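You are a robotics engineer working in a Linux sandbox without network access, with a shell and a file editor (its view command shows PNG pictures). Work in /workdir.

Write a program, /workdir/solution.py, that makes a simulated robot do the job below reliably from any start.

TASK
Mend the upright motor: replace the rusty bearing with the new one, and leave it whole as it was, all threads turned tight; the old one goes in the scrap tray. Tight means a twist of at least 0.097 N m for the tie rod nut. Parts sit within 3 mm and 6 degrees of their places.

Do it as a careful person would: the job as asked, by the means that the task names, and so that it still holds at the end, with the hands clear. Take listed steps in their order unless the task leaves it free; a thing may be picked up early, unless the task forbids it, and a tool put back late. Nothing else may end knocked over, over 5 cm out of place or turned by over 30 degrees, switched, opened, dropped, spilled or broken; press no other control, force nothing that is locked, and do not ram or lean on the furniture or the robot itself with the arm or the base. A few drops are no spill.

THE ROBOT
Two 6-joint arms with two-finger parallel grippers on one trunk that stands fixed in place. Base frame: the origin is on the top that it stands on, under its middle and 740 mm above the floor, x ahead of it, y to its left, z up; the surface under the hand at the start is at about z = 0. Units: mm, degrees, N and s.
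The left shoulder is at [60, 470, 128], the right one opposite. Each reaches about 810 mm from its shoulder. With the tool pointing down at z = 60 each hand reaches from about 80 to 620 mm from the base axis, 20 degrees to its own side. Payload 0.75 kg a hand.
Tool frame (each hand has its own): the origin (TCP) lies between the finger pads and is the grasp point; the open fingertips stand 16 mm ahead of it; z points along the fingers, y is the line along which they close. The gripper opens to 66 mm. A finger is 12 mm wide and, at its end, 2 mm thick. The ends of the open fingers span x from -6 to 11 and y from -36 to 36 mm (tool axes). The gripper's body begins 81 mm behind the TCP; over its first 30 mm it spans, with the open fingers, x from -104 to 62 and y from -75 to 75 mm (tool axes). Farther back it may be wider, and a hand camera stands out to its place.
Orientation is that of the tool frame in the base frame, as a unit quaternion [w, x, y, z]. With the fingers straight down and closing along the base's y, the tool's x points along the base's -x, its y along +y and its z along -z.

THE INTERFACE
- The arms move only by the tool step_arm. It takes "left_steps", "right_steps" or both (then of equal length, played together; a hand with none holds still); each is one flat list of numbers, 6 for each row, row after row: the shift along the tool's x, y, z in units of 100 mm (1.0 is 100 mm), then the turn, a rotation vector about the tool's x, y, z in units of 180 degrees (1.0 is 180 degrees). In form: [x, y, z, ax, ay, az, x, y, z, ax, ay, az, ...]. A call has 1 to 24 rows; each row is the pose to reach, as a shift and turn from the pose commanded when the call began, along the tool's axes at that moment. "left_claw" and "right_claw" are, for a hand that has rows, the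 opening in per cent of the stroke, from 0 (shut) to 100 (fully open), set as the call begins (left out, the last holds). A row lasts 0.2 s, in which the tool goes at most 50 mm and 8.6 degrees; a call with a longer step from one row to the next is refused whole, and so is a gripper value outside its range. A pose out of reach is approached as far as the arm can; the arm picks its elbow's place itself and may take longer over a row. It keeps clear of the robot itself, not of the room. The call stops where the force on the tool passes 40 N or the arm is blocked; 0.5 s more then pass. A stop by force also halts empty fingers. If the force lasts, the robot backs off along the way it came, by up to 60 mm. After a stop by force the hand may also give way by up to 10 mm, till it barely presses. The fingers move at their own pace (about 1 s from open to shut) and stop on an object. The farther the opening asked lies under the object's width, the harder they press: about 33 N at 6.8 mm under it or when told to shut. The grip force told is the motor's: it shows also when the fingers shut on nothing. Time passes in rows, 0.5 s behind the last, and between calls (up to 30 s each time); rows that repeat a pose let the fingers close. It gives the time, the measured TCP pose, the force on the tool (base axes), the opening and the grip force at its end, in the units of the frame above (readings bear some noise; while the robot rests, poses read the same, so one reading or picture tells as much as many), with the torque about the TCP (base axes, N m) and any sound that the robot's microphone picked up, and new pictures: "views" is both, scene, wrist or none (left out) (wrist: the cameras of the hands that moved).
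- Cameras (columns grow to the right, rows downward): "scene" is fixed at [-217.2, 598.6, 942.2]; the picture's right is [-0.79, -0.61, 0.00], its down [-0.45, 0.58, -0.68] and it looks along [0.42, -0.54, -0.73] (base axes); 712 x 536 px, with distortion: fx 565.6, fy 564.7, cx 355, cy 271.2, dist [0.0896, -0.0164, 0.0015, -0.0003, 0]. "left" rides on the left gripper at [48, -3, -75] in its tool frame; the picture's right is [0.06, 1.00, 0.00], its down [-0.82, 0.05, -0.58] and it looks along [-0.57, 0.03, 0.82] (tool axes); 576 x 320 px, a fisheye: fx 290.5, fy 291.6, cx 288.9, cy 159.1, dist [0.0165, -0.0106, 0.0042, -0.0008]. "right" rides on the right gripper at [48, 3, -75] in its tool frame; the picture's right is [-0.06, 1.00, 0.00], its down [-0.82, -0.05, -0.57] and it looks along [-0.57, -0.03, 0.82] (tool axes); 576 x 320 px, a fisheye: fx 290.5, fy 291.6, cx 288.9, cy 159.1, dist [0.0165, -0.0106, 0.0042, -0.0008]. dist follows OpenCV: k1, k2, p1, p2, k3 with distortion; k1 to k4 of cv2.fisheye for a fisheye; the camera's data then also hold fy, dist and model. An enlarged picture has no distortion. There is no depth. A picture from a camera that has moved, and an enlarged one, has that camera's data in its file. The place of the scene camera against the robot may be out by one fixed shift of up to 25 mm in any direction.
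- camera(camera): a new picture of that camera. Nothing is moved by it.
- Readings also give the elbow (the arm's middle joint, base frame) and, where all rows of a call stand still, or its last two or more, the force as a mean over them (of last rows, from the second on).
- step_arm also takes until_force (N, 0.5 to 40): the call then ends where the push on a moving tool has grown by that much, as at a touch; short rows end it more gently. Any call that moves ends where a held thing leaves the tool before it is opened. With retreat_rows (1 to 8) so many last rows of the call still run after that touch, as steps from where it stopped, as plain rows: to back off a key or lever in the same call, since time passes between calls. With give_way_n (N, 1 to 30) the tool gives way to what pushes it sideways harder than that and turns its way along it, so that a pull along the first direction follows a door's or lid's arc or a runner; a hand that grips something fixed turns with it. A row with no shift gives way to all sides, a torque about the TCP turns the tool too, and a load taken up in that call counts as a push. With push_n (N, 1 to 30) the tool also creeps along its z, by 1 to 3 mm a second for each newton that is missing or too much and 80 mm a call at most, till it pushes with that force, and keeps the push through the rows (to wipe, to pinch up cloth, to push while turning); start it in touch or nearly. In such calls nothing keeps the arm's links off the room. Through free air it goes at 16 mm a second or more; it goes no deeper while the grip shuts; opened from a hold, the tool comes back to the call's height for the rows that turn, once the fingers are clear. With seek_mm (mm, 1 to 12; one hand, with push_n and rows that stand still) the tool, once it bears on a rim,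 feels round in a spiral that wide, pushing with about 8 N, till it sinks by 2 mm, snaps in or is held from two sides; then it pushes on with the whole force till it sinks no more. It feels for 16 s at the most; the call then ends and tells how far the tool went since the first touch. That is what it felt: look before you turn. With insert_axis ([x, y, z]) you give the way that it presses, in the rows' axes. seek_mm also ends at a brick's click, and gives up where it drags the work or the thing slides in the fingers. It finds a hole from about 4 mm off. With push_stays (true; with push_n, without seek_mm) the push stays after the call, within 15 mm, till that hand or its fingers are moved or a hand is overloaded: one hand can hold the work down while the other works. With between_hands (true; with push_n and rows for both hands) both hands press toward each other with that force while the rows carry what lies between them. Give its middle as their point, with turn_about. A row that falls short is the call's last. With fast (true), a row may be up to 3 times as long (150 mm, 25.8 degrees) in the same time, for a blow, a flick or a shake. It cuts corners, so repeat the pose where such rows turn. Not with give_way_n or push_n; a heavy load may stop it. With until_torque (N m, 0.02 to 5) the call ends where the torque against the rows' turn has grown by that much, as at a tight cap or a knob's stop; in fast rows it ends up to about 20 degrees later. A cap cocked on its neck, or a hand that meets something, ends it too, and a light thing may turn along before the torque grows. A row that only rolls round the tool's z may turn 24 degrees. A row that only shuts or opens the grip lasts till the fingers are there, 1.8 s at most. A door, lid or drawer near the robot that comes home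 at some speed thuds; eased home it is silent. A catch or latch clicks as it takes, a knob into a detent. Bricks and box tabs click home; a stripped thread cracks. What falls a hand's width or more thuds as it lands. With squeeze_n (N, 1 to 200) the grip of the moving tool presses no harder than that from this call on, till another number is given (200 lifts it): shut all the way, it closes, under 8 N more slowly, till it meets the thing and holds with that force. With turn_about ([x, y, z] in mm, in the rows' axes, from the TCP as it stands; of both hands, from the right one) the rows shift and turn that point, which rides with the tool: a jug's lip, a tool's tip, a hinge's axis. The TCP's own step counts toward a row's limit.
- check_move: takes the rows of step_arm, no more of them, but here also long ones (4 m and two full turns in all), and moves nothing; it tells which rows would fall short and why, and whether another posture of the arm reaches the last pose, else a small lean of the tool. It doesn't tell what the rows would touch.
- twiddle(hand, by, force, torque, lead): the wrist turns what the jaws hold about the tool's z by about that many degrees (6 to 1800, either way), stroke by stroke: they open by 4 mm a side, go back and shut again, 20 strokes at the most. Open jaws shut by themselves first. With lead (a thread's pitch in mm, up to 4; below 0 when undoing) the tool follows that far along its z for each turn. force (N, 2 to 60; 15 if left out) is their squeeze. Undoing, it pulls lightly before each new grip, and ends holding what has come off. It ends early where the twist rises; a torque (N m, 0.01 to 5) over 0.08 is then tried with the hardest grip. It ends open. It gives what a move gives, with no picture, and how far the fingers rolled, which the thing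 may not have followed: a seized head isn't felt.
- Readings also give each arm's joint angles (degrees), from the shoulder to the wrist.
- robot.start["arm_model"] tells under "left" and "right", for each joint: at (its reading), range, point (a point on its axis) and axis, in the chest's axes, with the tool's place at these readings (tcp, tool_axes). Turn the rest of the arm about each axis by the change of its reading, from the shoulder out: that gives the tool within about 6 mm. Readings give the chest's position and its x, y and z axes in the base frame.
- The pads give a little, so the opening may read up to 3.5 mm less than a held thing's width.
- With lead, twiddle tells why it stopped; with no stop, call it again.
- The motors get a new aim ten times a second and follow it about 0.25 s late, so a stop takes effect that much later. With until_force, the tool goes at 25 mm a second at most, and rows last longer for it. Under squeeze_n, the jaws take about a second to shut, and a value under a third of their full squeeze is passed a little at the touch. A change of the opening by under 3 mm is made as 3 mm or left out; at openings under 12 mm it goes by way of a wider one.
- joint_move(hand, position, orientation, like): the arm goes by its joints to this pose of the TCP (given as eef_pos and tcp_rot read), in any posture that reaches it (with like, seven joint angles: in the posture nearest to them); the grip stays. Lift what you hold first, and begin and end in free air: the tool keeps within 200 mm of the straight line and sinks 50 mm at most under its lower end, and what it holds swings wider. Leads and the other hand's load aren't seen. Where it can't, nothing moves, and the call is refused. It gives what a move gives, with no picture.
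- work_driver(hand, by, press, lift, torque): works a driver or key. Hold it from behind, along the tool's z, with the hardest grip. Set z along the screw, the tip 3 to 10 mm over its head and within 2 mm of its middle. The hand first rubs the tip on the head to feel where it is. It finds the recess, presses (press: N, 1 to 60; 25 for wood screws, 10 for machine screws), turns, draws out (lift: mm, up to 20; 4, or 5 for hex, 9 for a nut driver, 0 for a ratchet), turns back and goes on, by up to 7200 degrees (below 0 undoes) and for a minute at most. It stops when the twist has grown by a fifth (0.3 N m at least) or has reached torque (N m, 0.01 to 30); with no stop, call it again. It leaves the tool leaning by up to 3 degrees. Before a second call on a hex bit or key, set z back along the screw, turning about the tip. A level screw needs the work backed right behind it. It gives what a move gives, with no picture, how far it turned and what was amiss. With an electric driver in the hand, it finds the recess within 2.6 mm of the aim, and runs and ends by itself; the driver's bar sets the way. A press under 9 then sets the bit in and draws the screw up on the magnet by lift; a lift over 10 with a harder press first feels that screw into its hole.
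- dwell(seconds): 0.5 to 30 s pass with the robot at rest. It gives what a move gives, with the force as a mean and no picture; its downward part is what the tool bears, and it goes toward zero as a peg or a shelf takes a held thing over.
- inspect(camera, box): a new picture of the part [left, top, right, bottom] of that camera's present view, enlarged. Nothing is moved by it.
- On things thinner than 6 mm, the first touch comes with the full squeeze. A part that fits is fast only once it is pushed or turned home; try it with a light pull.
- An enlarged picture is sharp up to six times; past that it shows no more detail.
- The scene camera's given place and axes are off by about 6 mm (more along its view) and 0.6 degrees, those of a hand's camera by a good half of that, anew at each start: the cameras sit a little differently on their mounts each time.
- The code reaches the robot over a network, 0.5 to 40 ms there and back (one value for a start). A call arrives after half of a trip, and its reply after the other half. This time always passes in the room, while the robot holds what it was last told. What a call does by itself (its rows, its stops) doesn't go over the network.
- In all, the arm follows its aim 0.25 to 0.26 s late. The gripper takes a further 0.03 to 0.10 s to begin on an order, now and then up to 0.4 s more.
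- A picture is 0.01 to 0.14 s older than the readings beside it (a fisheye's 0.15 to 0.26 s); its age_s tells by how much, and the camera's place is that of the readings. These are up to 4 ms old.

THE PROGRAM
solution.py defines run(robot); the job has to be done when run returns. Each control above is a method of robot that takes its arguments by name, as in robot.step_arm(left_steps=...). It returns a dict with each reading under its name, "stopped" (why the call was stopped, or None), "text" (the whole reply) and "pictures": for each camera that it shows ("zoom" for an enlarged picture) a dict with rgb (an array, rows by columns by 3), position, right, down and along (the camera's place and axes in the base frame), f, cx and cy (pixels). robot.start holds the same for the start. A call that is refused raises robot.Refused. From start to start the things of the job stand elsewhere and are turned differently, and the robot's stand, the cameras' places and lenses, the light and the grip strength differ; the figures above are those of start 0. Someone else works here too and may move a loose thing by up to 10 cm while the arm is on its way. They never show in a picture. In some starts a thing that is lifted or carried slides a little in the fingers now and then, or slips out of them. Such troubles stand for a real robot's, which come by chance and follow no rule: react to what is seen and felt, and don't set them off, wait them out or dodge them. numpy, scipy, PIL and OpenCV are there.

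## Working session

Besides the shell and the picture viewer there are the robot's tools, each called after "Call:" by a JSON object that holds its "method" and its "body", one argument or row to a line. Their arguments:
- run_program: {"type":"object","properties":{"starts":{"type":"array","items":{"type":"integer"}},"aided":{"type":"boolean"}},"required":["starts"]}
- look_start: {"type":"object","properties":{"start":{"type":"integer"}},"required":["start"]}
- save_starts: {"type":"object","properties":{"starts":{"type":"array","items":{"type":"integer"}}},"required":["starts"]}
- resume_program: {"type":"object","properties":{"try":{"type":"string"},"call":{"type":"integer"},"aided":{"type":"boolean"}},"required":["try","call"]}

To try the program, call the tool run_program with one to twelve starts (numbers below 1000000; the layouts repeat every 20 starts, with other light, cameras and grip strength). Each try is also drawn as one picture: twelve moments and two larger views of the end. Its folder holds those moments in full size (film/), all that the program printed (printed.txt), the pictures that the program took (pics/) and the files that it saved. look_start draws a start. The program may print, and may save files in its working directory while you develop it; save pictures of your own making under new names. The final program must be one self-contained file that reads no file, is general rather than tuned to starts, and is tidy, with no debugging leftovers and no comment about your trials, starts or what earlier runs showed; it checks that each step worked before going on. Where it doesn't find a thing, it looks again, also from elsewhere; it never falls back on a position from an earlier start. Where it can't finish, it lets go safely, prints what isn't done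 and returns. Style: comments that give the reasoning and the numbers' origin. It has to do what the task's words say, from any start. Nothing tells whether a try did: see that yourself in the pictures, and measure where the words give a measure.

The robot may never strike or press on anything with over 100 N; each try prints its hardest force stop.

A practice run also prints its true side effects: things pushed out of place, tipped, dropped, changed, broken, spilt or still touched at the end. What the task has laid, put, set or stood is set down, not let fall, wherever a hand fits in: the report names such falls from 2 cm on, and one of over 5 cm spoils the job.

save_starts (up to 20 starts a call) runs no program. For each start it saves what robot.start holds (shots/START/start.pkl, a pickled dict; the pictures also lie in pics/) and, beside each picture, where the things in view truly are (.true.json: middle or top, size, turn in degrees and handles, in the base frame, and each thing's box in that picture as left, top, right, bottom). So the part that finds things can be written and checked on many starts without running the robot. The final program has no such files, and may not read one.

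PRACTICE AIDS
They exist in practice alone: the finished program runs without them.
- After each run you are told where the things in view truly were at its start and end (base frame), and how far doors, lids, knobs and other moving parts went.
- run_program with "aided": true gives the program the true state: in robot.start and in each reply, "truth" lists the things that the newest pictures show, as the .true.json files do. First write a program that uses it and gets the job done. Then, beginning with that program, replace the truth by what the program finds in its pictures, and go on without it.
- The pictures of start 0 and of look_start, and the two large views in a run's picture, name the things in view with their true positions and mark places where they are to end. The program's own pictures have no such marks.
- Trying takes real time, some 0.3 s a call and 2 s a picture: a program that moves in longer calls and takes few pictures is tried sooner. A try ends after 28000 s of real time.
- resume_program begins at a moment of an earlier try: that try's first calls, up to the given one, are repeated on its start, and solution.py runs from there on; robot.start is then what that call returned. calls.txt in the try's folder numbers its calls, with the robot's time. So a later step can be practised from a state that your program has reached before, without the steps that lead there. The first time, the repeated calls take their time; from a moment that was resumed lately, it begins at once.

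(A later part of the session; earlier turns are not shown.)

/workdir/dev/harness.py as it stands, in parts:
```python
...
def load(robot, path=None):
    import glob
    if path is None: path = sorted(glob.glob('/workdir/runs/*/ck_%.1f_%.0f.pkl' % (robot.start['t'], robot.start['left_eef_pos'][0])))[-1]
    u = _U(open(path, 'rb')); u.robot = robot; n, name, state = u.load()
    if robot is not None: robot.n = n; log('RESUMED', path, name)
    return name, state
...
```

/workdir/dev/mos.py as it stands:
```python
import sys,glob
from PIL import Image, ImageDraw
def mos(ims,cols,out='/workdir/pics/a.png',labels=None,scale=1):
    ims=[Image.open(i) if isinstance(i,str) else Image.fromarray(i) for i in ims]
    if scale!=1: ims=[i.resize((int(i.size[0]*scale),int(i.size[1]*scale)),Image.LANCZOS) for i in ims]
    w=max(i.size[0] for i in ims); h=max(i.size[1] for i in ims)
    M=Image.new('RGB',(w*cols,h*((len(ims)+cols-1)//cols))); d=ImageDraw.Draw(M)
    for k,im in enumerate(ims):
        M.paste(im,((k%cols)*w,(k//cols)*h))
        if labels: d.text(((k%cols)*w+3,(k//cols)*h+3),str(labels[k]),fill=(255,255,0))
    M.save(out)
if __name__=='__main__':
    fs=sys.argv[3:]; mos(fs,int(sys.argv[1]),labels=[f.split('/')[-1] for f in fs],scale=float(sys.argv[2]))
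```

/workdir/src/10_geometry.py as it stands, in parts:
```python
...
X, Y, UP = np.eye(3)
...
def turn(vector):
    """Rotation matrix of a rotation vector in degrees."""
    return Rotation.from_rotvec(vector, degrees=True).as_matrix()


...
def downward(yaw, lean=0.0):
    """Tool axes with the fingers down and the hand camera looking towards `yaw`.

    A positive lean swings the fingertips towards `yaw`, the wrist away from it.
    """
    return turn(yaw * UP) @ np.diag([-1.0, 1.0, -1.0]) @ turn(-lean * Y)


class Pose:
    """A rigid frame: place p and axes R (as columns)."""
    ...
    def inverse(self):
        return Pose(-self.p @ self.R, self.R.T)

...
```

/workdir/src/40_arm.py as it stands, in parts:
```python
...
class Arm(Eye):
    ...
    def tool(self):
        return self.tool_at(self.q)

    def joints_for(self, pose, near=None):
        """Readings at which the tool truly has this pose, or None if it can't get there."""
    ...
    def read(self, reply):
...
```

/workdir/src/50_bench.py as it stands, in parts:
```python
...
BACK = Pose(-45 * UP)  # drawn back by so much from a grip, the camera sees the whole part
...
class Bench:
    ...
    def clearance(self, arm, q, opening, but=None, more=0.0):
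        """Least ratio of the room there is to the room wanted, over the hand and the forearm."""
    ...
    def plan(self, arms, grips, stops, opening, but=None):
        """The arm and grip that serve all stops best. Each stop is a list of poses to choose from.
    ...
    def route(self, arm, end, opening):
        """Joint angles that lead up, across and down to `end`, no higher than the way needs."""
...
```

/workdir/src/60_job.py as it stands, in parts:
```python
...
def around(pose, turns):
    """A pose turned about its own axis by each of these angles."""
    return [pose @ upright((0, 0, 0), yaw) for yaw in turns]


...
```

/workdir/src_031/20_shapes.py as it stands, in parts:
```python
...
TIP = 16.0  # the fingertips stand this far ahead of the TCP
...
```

```bash
cd /workdir; cat > dev/q.py <<'E'
exec(open('/workdir/dev/lib.py').read())
import glob
for k in (10,6):
    name,job=load(None,glob.glob(f'runs/034_start{k}/ck_*')[0]); b=job.bench; part=b.new
    hooks=[(0, Pose((3, 0, TIP)) @ Pose(part.hook + np.abs(R[2, :2]) @ (5, 1.6) * UP, R).inverse()) for R in (downward(0, 49) @ turn(r * UP) for r in (255, 270, 285))]
    arm,held,(tool,)=job.plan(hooks,[around(part.pose,np.arange(0,360,3))],0,part)
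    q=arm.joints_for(tool); qb=arm.joints_for(tool@BACK); print(k,arm.name,q,qb,arm.joints_for(tool@BACK,q),b.clearance(arm,q,0,part),b.clearance(arm,qb,0),b.clearance(arm,qb,66),'from',arm.q)
    path=b.route(arm,qb,66)
    if path: print(np.array(path).round())
print(arm.limits)
E
python3 dev/q.py; tail -5 runs/034_start6/log.txt | cut -c1-250
```

```text
10 right [ 72.76  11.3  136.45  26.68 -17.99 -90.43] [  74.15    1.04  142.38   37.75  -14.65 -100.75] [  74.15    1.04  142.38   37.75  -14.65 -100.75] 0.4563448435993052 2.3369473603397566 2.3369473603397566 from [ 71.41  32.87  45.64  21.3   71.76 146.52]
[[  71.   38.   28.   20.   83.  151.]
 [  71.   27.   41.   21.   82.  150.]
 [  71.   27.   41.   21.   82.  150.]
 [  71.   26.   43.   22.   80.  142.]
 [  71.   25.   46.   24.   77.  134.]
 [  71.   24.   49.   25.   75.  126.]
 [  71.   23.   51.   27.   72.  118.]
 [  71.   23.   54.   29.   70.  110.]
 [  71.   22.   57.   30.   67.  102.]
 [  72.   21.   59.   32.   65.   94.]
 [  72.   20.   62.   33.   62.   87.]
 [  72.   19.   65.   35.   60.   79.]
 [  72.   18.   67.   36.   58.   71.]
 [  72.   17.   70.   38.   55.   63.]
 [  72.   16.   73.   39.   53.   55.]
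 [  72.   15.   76.   41.   50.   47.]
 [  72.   14.   78.   43.   48.   39.]
 [  72.   14.   81.   44.   45.   31.]
 [  72.   13.   84.   46.   43.   23.]
 [  72.   12.   86.   47.   40.   16.]
 [  72.   11.   89.   49.   38.    8.]
 [  73.   10.   92.   50.   35.   -0.]
 [  73.    9.   94.   52.   33.   -8.]
 [  73.    8.   97.   53.   31.  -16.]
 [  73.    7.  100.   55.   28.  -24.]
 [  73.    6.  102.   57.   26.  -32.]
 [  73.    5.  105.   58.   23.  -40.]
 [  73.    5.  108.   60.   21.  -47.]
 [  73.    4.  110.   61.   18.  -55.]
 [  73.    3.  113.   63.   16.  -63.]
 [  73.    2.  116.   64.   13.  -71.]
 [  73.    1.  118.   66.   11.  -79.]
 [  74.    0.  121.   68.    8.  -87.]
 [  74.   -1.  124.   69.    6.  -95.]
 [  74.   -2.  126.   71.    3. -103.]
 [  74.   -3.  129.   72.    1. -111.]
 [  74.   -4.  132.   74.   -1. -118.]
 [  74.   -4.  135.   75.   -4. -126.]
 [  74.   -5.  137.   77.   -6. -134.]
 [  74.   -6.  140.   78.   -9. -142.]
 [  74.   -6.  140.   78.   -9. -142.]
 [  74.    1.  142.   38.  -15. -101.]]
6 right [ 59.41  17.64 126.68  96.05  27.98 137.92] [ 55.37   9.33 131.51  86.22  30.06 145.53] [ 55.37   9.33 131.51  86.22  30.06 145.53] 0.5092998005343584 1.2985062244406131 -0.34887335557702764 from [69.75 -2.13 97.5  -3.12 99.71  6.07]
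[[ -63.6   76.3]
 [-101.    67. ]
 [  10.   170. ]
 [-172.   172. ]
 [-102.   123. ]
 [-172.   172. ]]
   TRUE scrap tray None [128.0, 88.0] yaw -90.0 tilt None
   TRUE scrap tray [250.0, -200.0, 16.0] [140.0, 100.0, 32.0] yaw -90.0 tilt 0
   TRUE leaflet [479.0, 272.0, 133.0] [420.0, 193.0, 265.0] yaw -104.0 tilt 0
> find(new bearing)  #72
! travel: the right arm has no clear way to [220. -81.  53.]
```

```bash
cd /workdir; awk '/==== STEP 6/{f=1} f' runs/031_start3/log.txt | cut -c1-210 | head -50; grep -h 'heard' runs/031_start*/log.txt | sed 's/.*heard: \([a-z, ]*\).*/\1/' | sort | uniq -c; grep -B3 -A8 'left the tool' runs/030_start*/log.txt runs/031_start{0,4,5,6,7,8,9,10,11,12,14}/log.txt | grep -E 'left the tool|shift|> lift|> carry' | cut -c1-250
```

```text
==== STEP 6 take the end shield off #270 wall 751 18:18:57
> find(end shield)  #270
> free_spot(end shield, [146.9  45.4 125. ], [[0.29, left, <[-1.5  0.  33. ] y180.0 t12.0>], [0.37, right, <[-1.5  0.  33. ] y180.0 t12.0>]])  #270
   travel(right, <[ 285.  -437.2  310. ] y180.0 t0.0>) -> None q[  7.5 -20.4  94.9   4.1 106.1  14. ] lag[-0.3  -0.29 -0.56  0.07 -0.06  0.42] F[-0.  1. -1.] w66.0 tip[ 287.2 -436.7  294.8] (2c 0.1s)
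  travel(left, <[ 91.3 352.1 181.8] y120.0 t15.0>) -> None q[ 70.6 -35.3 132.   -0.8  98.7   9.3] lag[ 0.28  0.14 -0.09 -0.13 -0.13 -0.45] F[ 1. -0.  3.] w66.0 tip[ 89.7 355.7 165.9] (3c 0.1s)
 bare(left, [150. 260.   0.], 96.00) -> True v060 (5c 0.2s)
< free_spot -> [<[150. 260.   0.] y0.0 t0.0>..24]  (5c 1.3s)
> take(end shield, [<[150. 260.   0.] y0.0 t0.0>..24])  #275
 > find(end shield)  #275
 travel(left, <[161.7  45.2 201.6] y179.4 t12.0>) -> None q[71.8 17.7 72.2  7.6 94.5 69.5] lag[ 0.24 -0.23 -1.34  0.21  0.08  0.47] F[-1.  9. -4.] w66.0 tip[158.6  46.8 187.4] (1c 0.0s)
  fix(left) -> fit(0.54/284 <[148.   45.3   0. ] y-0.7 t0.3> d[-0.3  0.6 -0.  -0.1 -0.3 -0.1]) v061 trim[-0.16 -0.09 -0.05 -0.01  0.28  0.07] (2c 0.3s)
  match(., [146.9  45.4 125. ], [0.30..5], -0.61) -> fit(0.55/247 <[146.9  45.5 125. ] y-0.6 t0.1> d[0.  0.  0.  0.1 0.1 0. ]) end shield v062 (0c 0.2s)
 check(left, end shield) -> True <[146.9  45.5 125. ] y-0.6 t0.0> (3c 0.5s)
 fix(left) -> fit(0.53/218 <[146.   45.8  -0.2] y-0.6 t0.4> d[ 0.6 -0.4 -0.1  0.2  0.4  0. ]) v063 trim[-0.23  0.04  0.19 -0.18 -0.07  0.03] (2c 0.4s)
 settle(<[152.3  45.4 157.6] y179.4 t12.0>) -> True gap[ 0.67  0.47 -0.1   0.51  0.52  0.97] (1c 0.0s)
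 > lift(left, end shield)  #284
  shift([ 0.  0. 40.]) -> None q[73.3 17.9 75.3  7.2 92.4 69.9] lag[ 0.19 -1.04 -1.65  0.18  0.53  0.05] F[-1.  4. -6.] w46.6 tip[147.3  48.2 169.9] foot<[146.   49.  153.1] y-1.1 t1.6> (1c 0.0s)
  check_hold(left) -> None v064 0.61 held [-1.84 -0.08 32.5 ] [ -0.1 -11.4  -0.5] d[-0.2 -0.6  0.5 -0.1 -0.1  0.1] q[73.3 17.8 75.3  7.2 92.4 69.9] lag[ 0.17 -1.03 -1.63  0.23  0.53  0.04] F[0] w46.6 tip[147.3 
< take -> left  (12c 1.2s)
> carry(left, [<[150. 260.   0.] y0.0 t0.0>..24], 30)  #287
   CALL 288 step_arm {} -> stopped in row 5 (left hand): the held thing left the tool; the commanded pose is now the measured one
 ! travel: the left arm was stopped: stopped in row 5 (left hand): the held thing left the tool; the commanded pose is now the measured one
! carry: the left arm was stopped: stopped in row 5 (left hand): the held thing left the tool; the commanded pose is now the measured one
TROUBLE the left arm was stopped: stopped in row 5 (left hand): the held thing left the tool; the commanded pose is now the measured one
   TRUE ribbed end shield [143.0, 51.0, 159.0] [156.0, 112.0, 28.0] yaw -93.0 tilt 19
   TRUE new bearing [132.0, -89.0, 6.0] [35.0, 35.0, 11.0] yaw -54.0 tilt 0
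   TRUE tie rod nut [209.0, 385.0, 6.0] [15.0, 13.0, 11.0] yaw 16.0 tilt 0
   TRUE tie rod nut [216.0, -114.0, 6.0] [15.0, 13.0, 11.0] yaw -30.0 tilt 0
   TRUE scrap tray None [128.0, 88.0] yaw -90.0 tilt None
   TRUE scrap tray [200.0, -250.0, 16.0] [140.0, 100.0, 32.0] yaw -90.0 tilt 0
   TRUE leaflet [481.0, 256.0, 133.0] [420.0, 193.0, 265.0] yaw -93.0 tilt 0
> recover()  #289
> find(end shield)  #291
 > search(end shield)  #291
  travel(left, <[179.6 204.4 216.5] y75.0 t15.0>) -> None q[ 72.   -4.7  99.5 -11.8  98.2 -35.5] lag[-0.32 -0.39  0.04 -0.04 -0.14  0.15] F[-0. -3.  2.] w66.0 tip[178.7 207.2 200.3] (2c 0.0s)
  > spot(left, end shield)  #293
   candidates(., [-50, -520], [520, 520]) -> [[129.3  47.4   0. ], [458.5 248.1   0. ], [ 6.2 42.   0. ]] [129.  47.] [458. 248.] [ 6. 42.] v065 (0c 0.0s)
   match(., [458.5 248.1   0. ], [5..5]) -> fit(0.13/64 <[463.3 252.1  -2.5] y0.6 t2.3> d[ 5.2  4.3 -2.6 -1.5  1.7  0.6]) end shield v066 (0c 1.0s)
  > spot(scene, end shield)  #296
   candidates(., [-50, -520], [520, 520]) -> [[ 113.3 -102.5    0. ]..13] [ 113. -102.] [228. 141.] [354. 430.] [ 172. -231.] [119.  90.] v067 (0c 0.1s)
   match(., [ 113.3 -102.5    0. ], [5..5]) -> fit(0.07/37 <[110.3 -98.2  -0.3] y47.4 t1.4> d[-3.   4.  -0.3  1.5 -0.   2.5]) end shield v068 (0c 1.0s)
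   match(., [354.1 430.1   0. ], [5..5]) -> fit(0.10/53 <[352.9 421.7  -2.4] y101.4 t3.7> d[-2.1 -8.5 -2.4  0.5 -3.7 -3.5]) end shield v069 (0c 1.0s)
   match(., [ 172.1 -231.     0. ], [5..5]) -> fit(0.08/43 <[ 171.  -233.     0.1] y-3.2 t4.6> d[-2.3 -1.9  0.1 -0.4 -4.6 -3.2]) end shield v070 (0c 1.0s)
   match(., [445.1 151.7   0. ], [5..5]) -> fit(0.16/83 <[434.9 149.6   1.1] y130.1 t3.7> d[-10.6  -2.9   1.    3.3  -1.8  10. ]) end shield v071 (0c 1.0s)
  travel(left, <[159.7 199.2 216.5] y120.0 t15.0>) -> None q[ 68.5  -3.7  98.5  -1.6 100.6   6.5] lag[-0.31 -0.18 -1.13  0.26  0.3   0.45] F[-2.  6. -3.] w66.0 tip[158.7 204.2 200.1] (1c 0.0s)
  > spot(left, end shield)  #302
   candidates(., [-50, -520], [520, 520]) -> [[150.7  50.1   0. ], [437.1 424.7   0. ], [ -33.9 -335.3    0. ]] [151.  50.] [437. 425.] [ -34. -335.] v072 (0c 0.0s)
   match(., [437.1 424.7   0. ], [5..5]) -> fit(0.15/76 <[445.7 430.1  -2.7] y107.8 t1.9> d[ 8.3  5.  -2.7  1.4 -1.3  2.7]) end shield v073 (0c 1.0s)
   match(., [ -33.9 -335.3    0. ], [5..5]) -> fit(0.18/16 <[ -32.8 -335.    -0.5] y102.1 t1.1> d[ 1.   0.5 -0.5 -0.9 -0.4 -2.8]) end shield v074 (0c 0.7s)
  travel(left, <[152.3 227.7 191.6] y60.0 t5.0>) -> None q[ 72.  -16.2 114.4  -7.3  85.4 -49. ] lag[ 0.34 -0.01  0.03 -0.06 -0.1   0.15] F[ 0. -1.  2.] w66.0 tip[154.7 229.  176.7] (1c 0.0s)
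     11 pop
      8 snap 
runs/030_start5/log.txt- > lift(left, end shield)  #261
runs/030_start5/log.txt:   CALL 262 step_arm {} -> stopped in row 10 (left hand): the held thing left the tool; the commanded pose is now the measured one
runs/030_start5/log.txt:  shift([ 0.  0. 40.]) -> stopped in row 10 (left hand): the held thing left the tool; q[69.5  8.5 88.9 -2.1 84.  66. ] lag[-0.14 -0.96 -0.48  0.05  0.09  0.38] F[-2.  3. -2.] w0.0 tip[203.6 102.  163.2] foot<[200.8 102.  147.
runs/030_start5/log.txt: ! lift: the end shield did not come away: stopped in row 10 (left hand): the held thing left the tool; the commanded pose is now the measured one
runs/030_start5/log.txt:! take: the end shield did not come away: stopped in row 10 (left hand): the held thing left the tool; the commanded pose is now the measured one
runs/030_start5/log.txt:TROUBLE the end shield did not come away: stopped in row 10 (left hand): the held thing left the tool; the commanded pose is now the measured one
runs/030_start5/log.txt- > lift(left, new bearing)  #368
runs/030_start5/log.txt:   CALL 369 step_arm {} -> stopped in row 8 (left hand): the held thing left the tool; the commanded pose is now the measured one
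runs/030_start5/log.txt:  shift([ 0.   0.  26.2]) -> stopped in row 8 (left hand): the held thing left the tool;  q[70.   9.3 88.4 -2.3 83.3  6.9] lag[-0.07 -0.79 -0.59  0.07 -0.09  0.11] F[-1.  4. -2.] w0.0 tip[204.   95.9 160.8] foot<[202.4  99.1 1
runs/030_start5/log.txt: ! lift: the new bearing did not come away: stopped in row 8 (left hand): the held thing left the tool; the commanded pose is now the measured one
runs/030_start5/log.txt:! take: the new bearing did not come away: stopped in row 8 (left hand): the held thing left the tool; the commanded pose is now the measured one
runs/030_start5/log.txt:TROUBLE the new bearing did not come away: stopped in row 8 (left hand): the held thing left the tool; the commanded pose is now the measured one
runs/031_start5/log.txt- > lift(left, end shield)  #265
runs/031_start5/log.txt:   CALL 266 step_arm {} -> stopped in row 14 (left hand): the held thing left the tool; the commanded pose is now the measured one
runs/031_start5/log.txt:  shift([ 0.  0. 40.]) -> stopped in row 14 (left hand): the held thing left the tool; q[69.7  8.3 86.9 -2.3 86.4 66.2] lag[-0.   -0.88 -0.46 -0.04  0.02  0.21] F[-1. -0.  0.] w0.0 tip[204.1 102.9 175.2] foot<[201.4 103.3 159.
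runs/031_start5/log.txt: ! lift: the end shield did not come away: stopped in row 14 (left hand): the held thing left the tool; the commanded pose is now the measured one
runs/031_start5/log.txt:! take: the end shield did not come away: stopped in row 14 (left hand): the held thing left the tool; the commanded pose is now the measured one
runs/031_start5/log.txt:TROUBLE the end shield did not come away: stopped in row 14 (left hand): the held thing left the tool; the commanded pose is now the measured one
runs/031_start9/log.txt- > carry(right, [<[177.8  93.3 125. ] y-3.8 t0.0>], 39.00)  #450
runs/031_start9/log.txt:   CALL 451 step_arm {} -> stopped in row 5 (right hand): the held thing left the tool; the commanded pose is now the measured one
runs/031_start9/log.txt:  ! travel: the right arm was stopped: stopped in row 5 (right hand): the held thing left the tool; the commanded pose is now the measured one
runs/031_start9/log.txt: ! carry: the right arm was stopped: stopped in row 5 (right hand): the held thing left the tool; the commanded pose is now the measured one
runs/031_start9/log.txt:! insert: the right arm was stopped: stopped in row 5 (right hand): the held thing left the tool; the commanded pose is now the measured one
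runs/031_start9/log.txt:TROUBLE the right arm was stopped: stopped in row 5 (right hand): the held thing left the tool; the commanded pose is now the measured one
```

```bash
cd /workdir; ls runs/031_start3/v*wide.jpg | tail -22 | tr '\n' ' '; python3 dev/mos.py 3 1.1 $(ls runs/031_start3/v*wide.jpg | awk -F'/v' '$2+0>=65' | head -6)
```

```text
runs/031_start3/v015_wide.jpg runs/031_start3/v017_wide.jpg runs/031_start3/v065_wide.jpg runs/031_start3/v067_wide.jpg runs/031_start3/v072_wide.jpg runs/031_start3/v075_wide.jpg runs/031_start3/v077_wide.jpg runs/031_start3/v081_wide.jpg runs/031_start3/v084_wide.jpg runs/031_start3/v088_wide.jpg runs/031_start3/v090_wide.jpg runs/031_start3/v093_wide.jpg runs/031_start3/v096_wide.jpg runs/031_start3/v098_wide.jpg runs/031_start3/v103_wide.jpg runs/031_start3/v107_wide.jpg runs/031_start3/v110_wide.jpg runs/031_start3/v113_wide.jpg runs/031_start3/v116_wide.jpg runs/031_start3/v120_wide.jpg runs/031_start3/v123_wide.jpg runs/031_start3/v126_wide.jpg 
```

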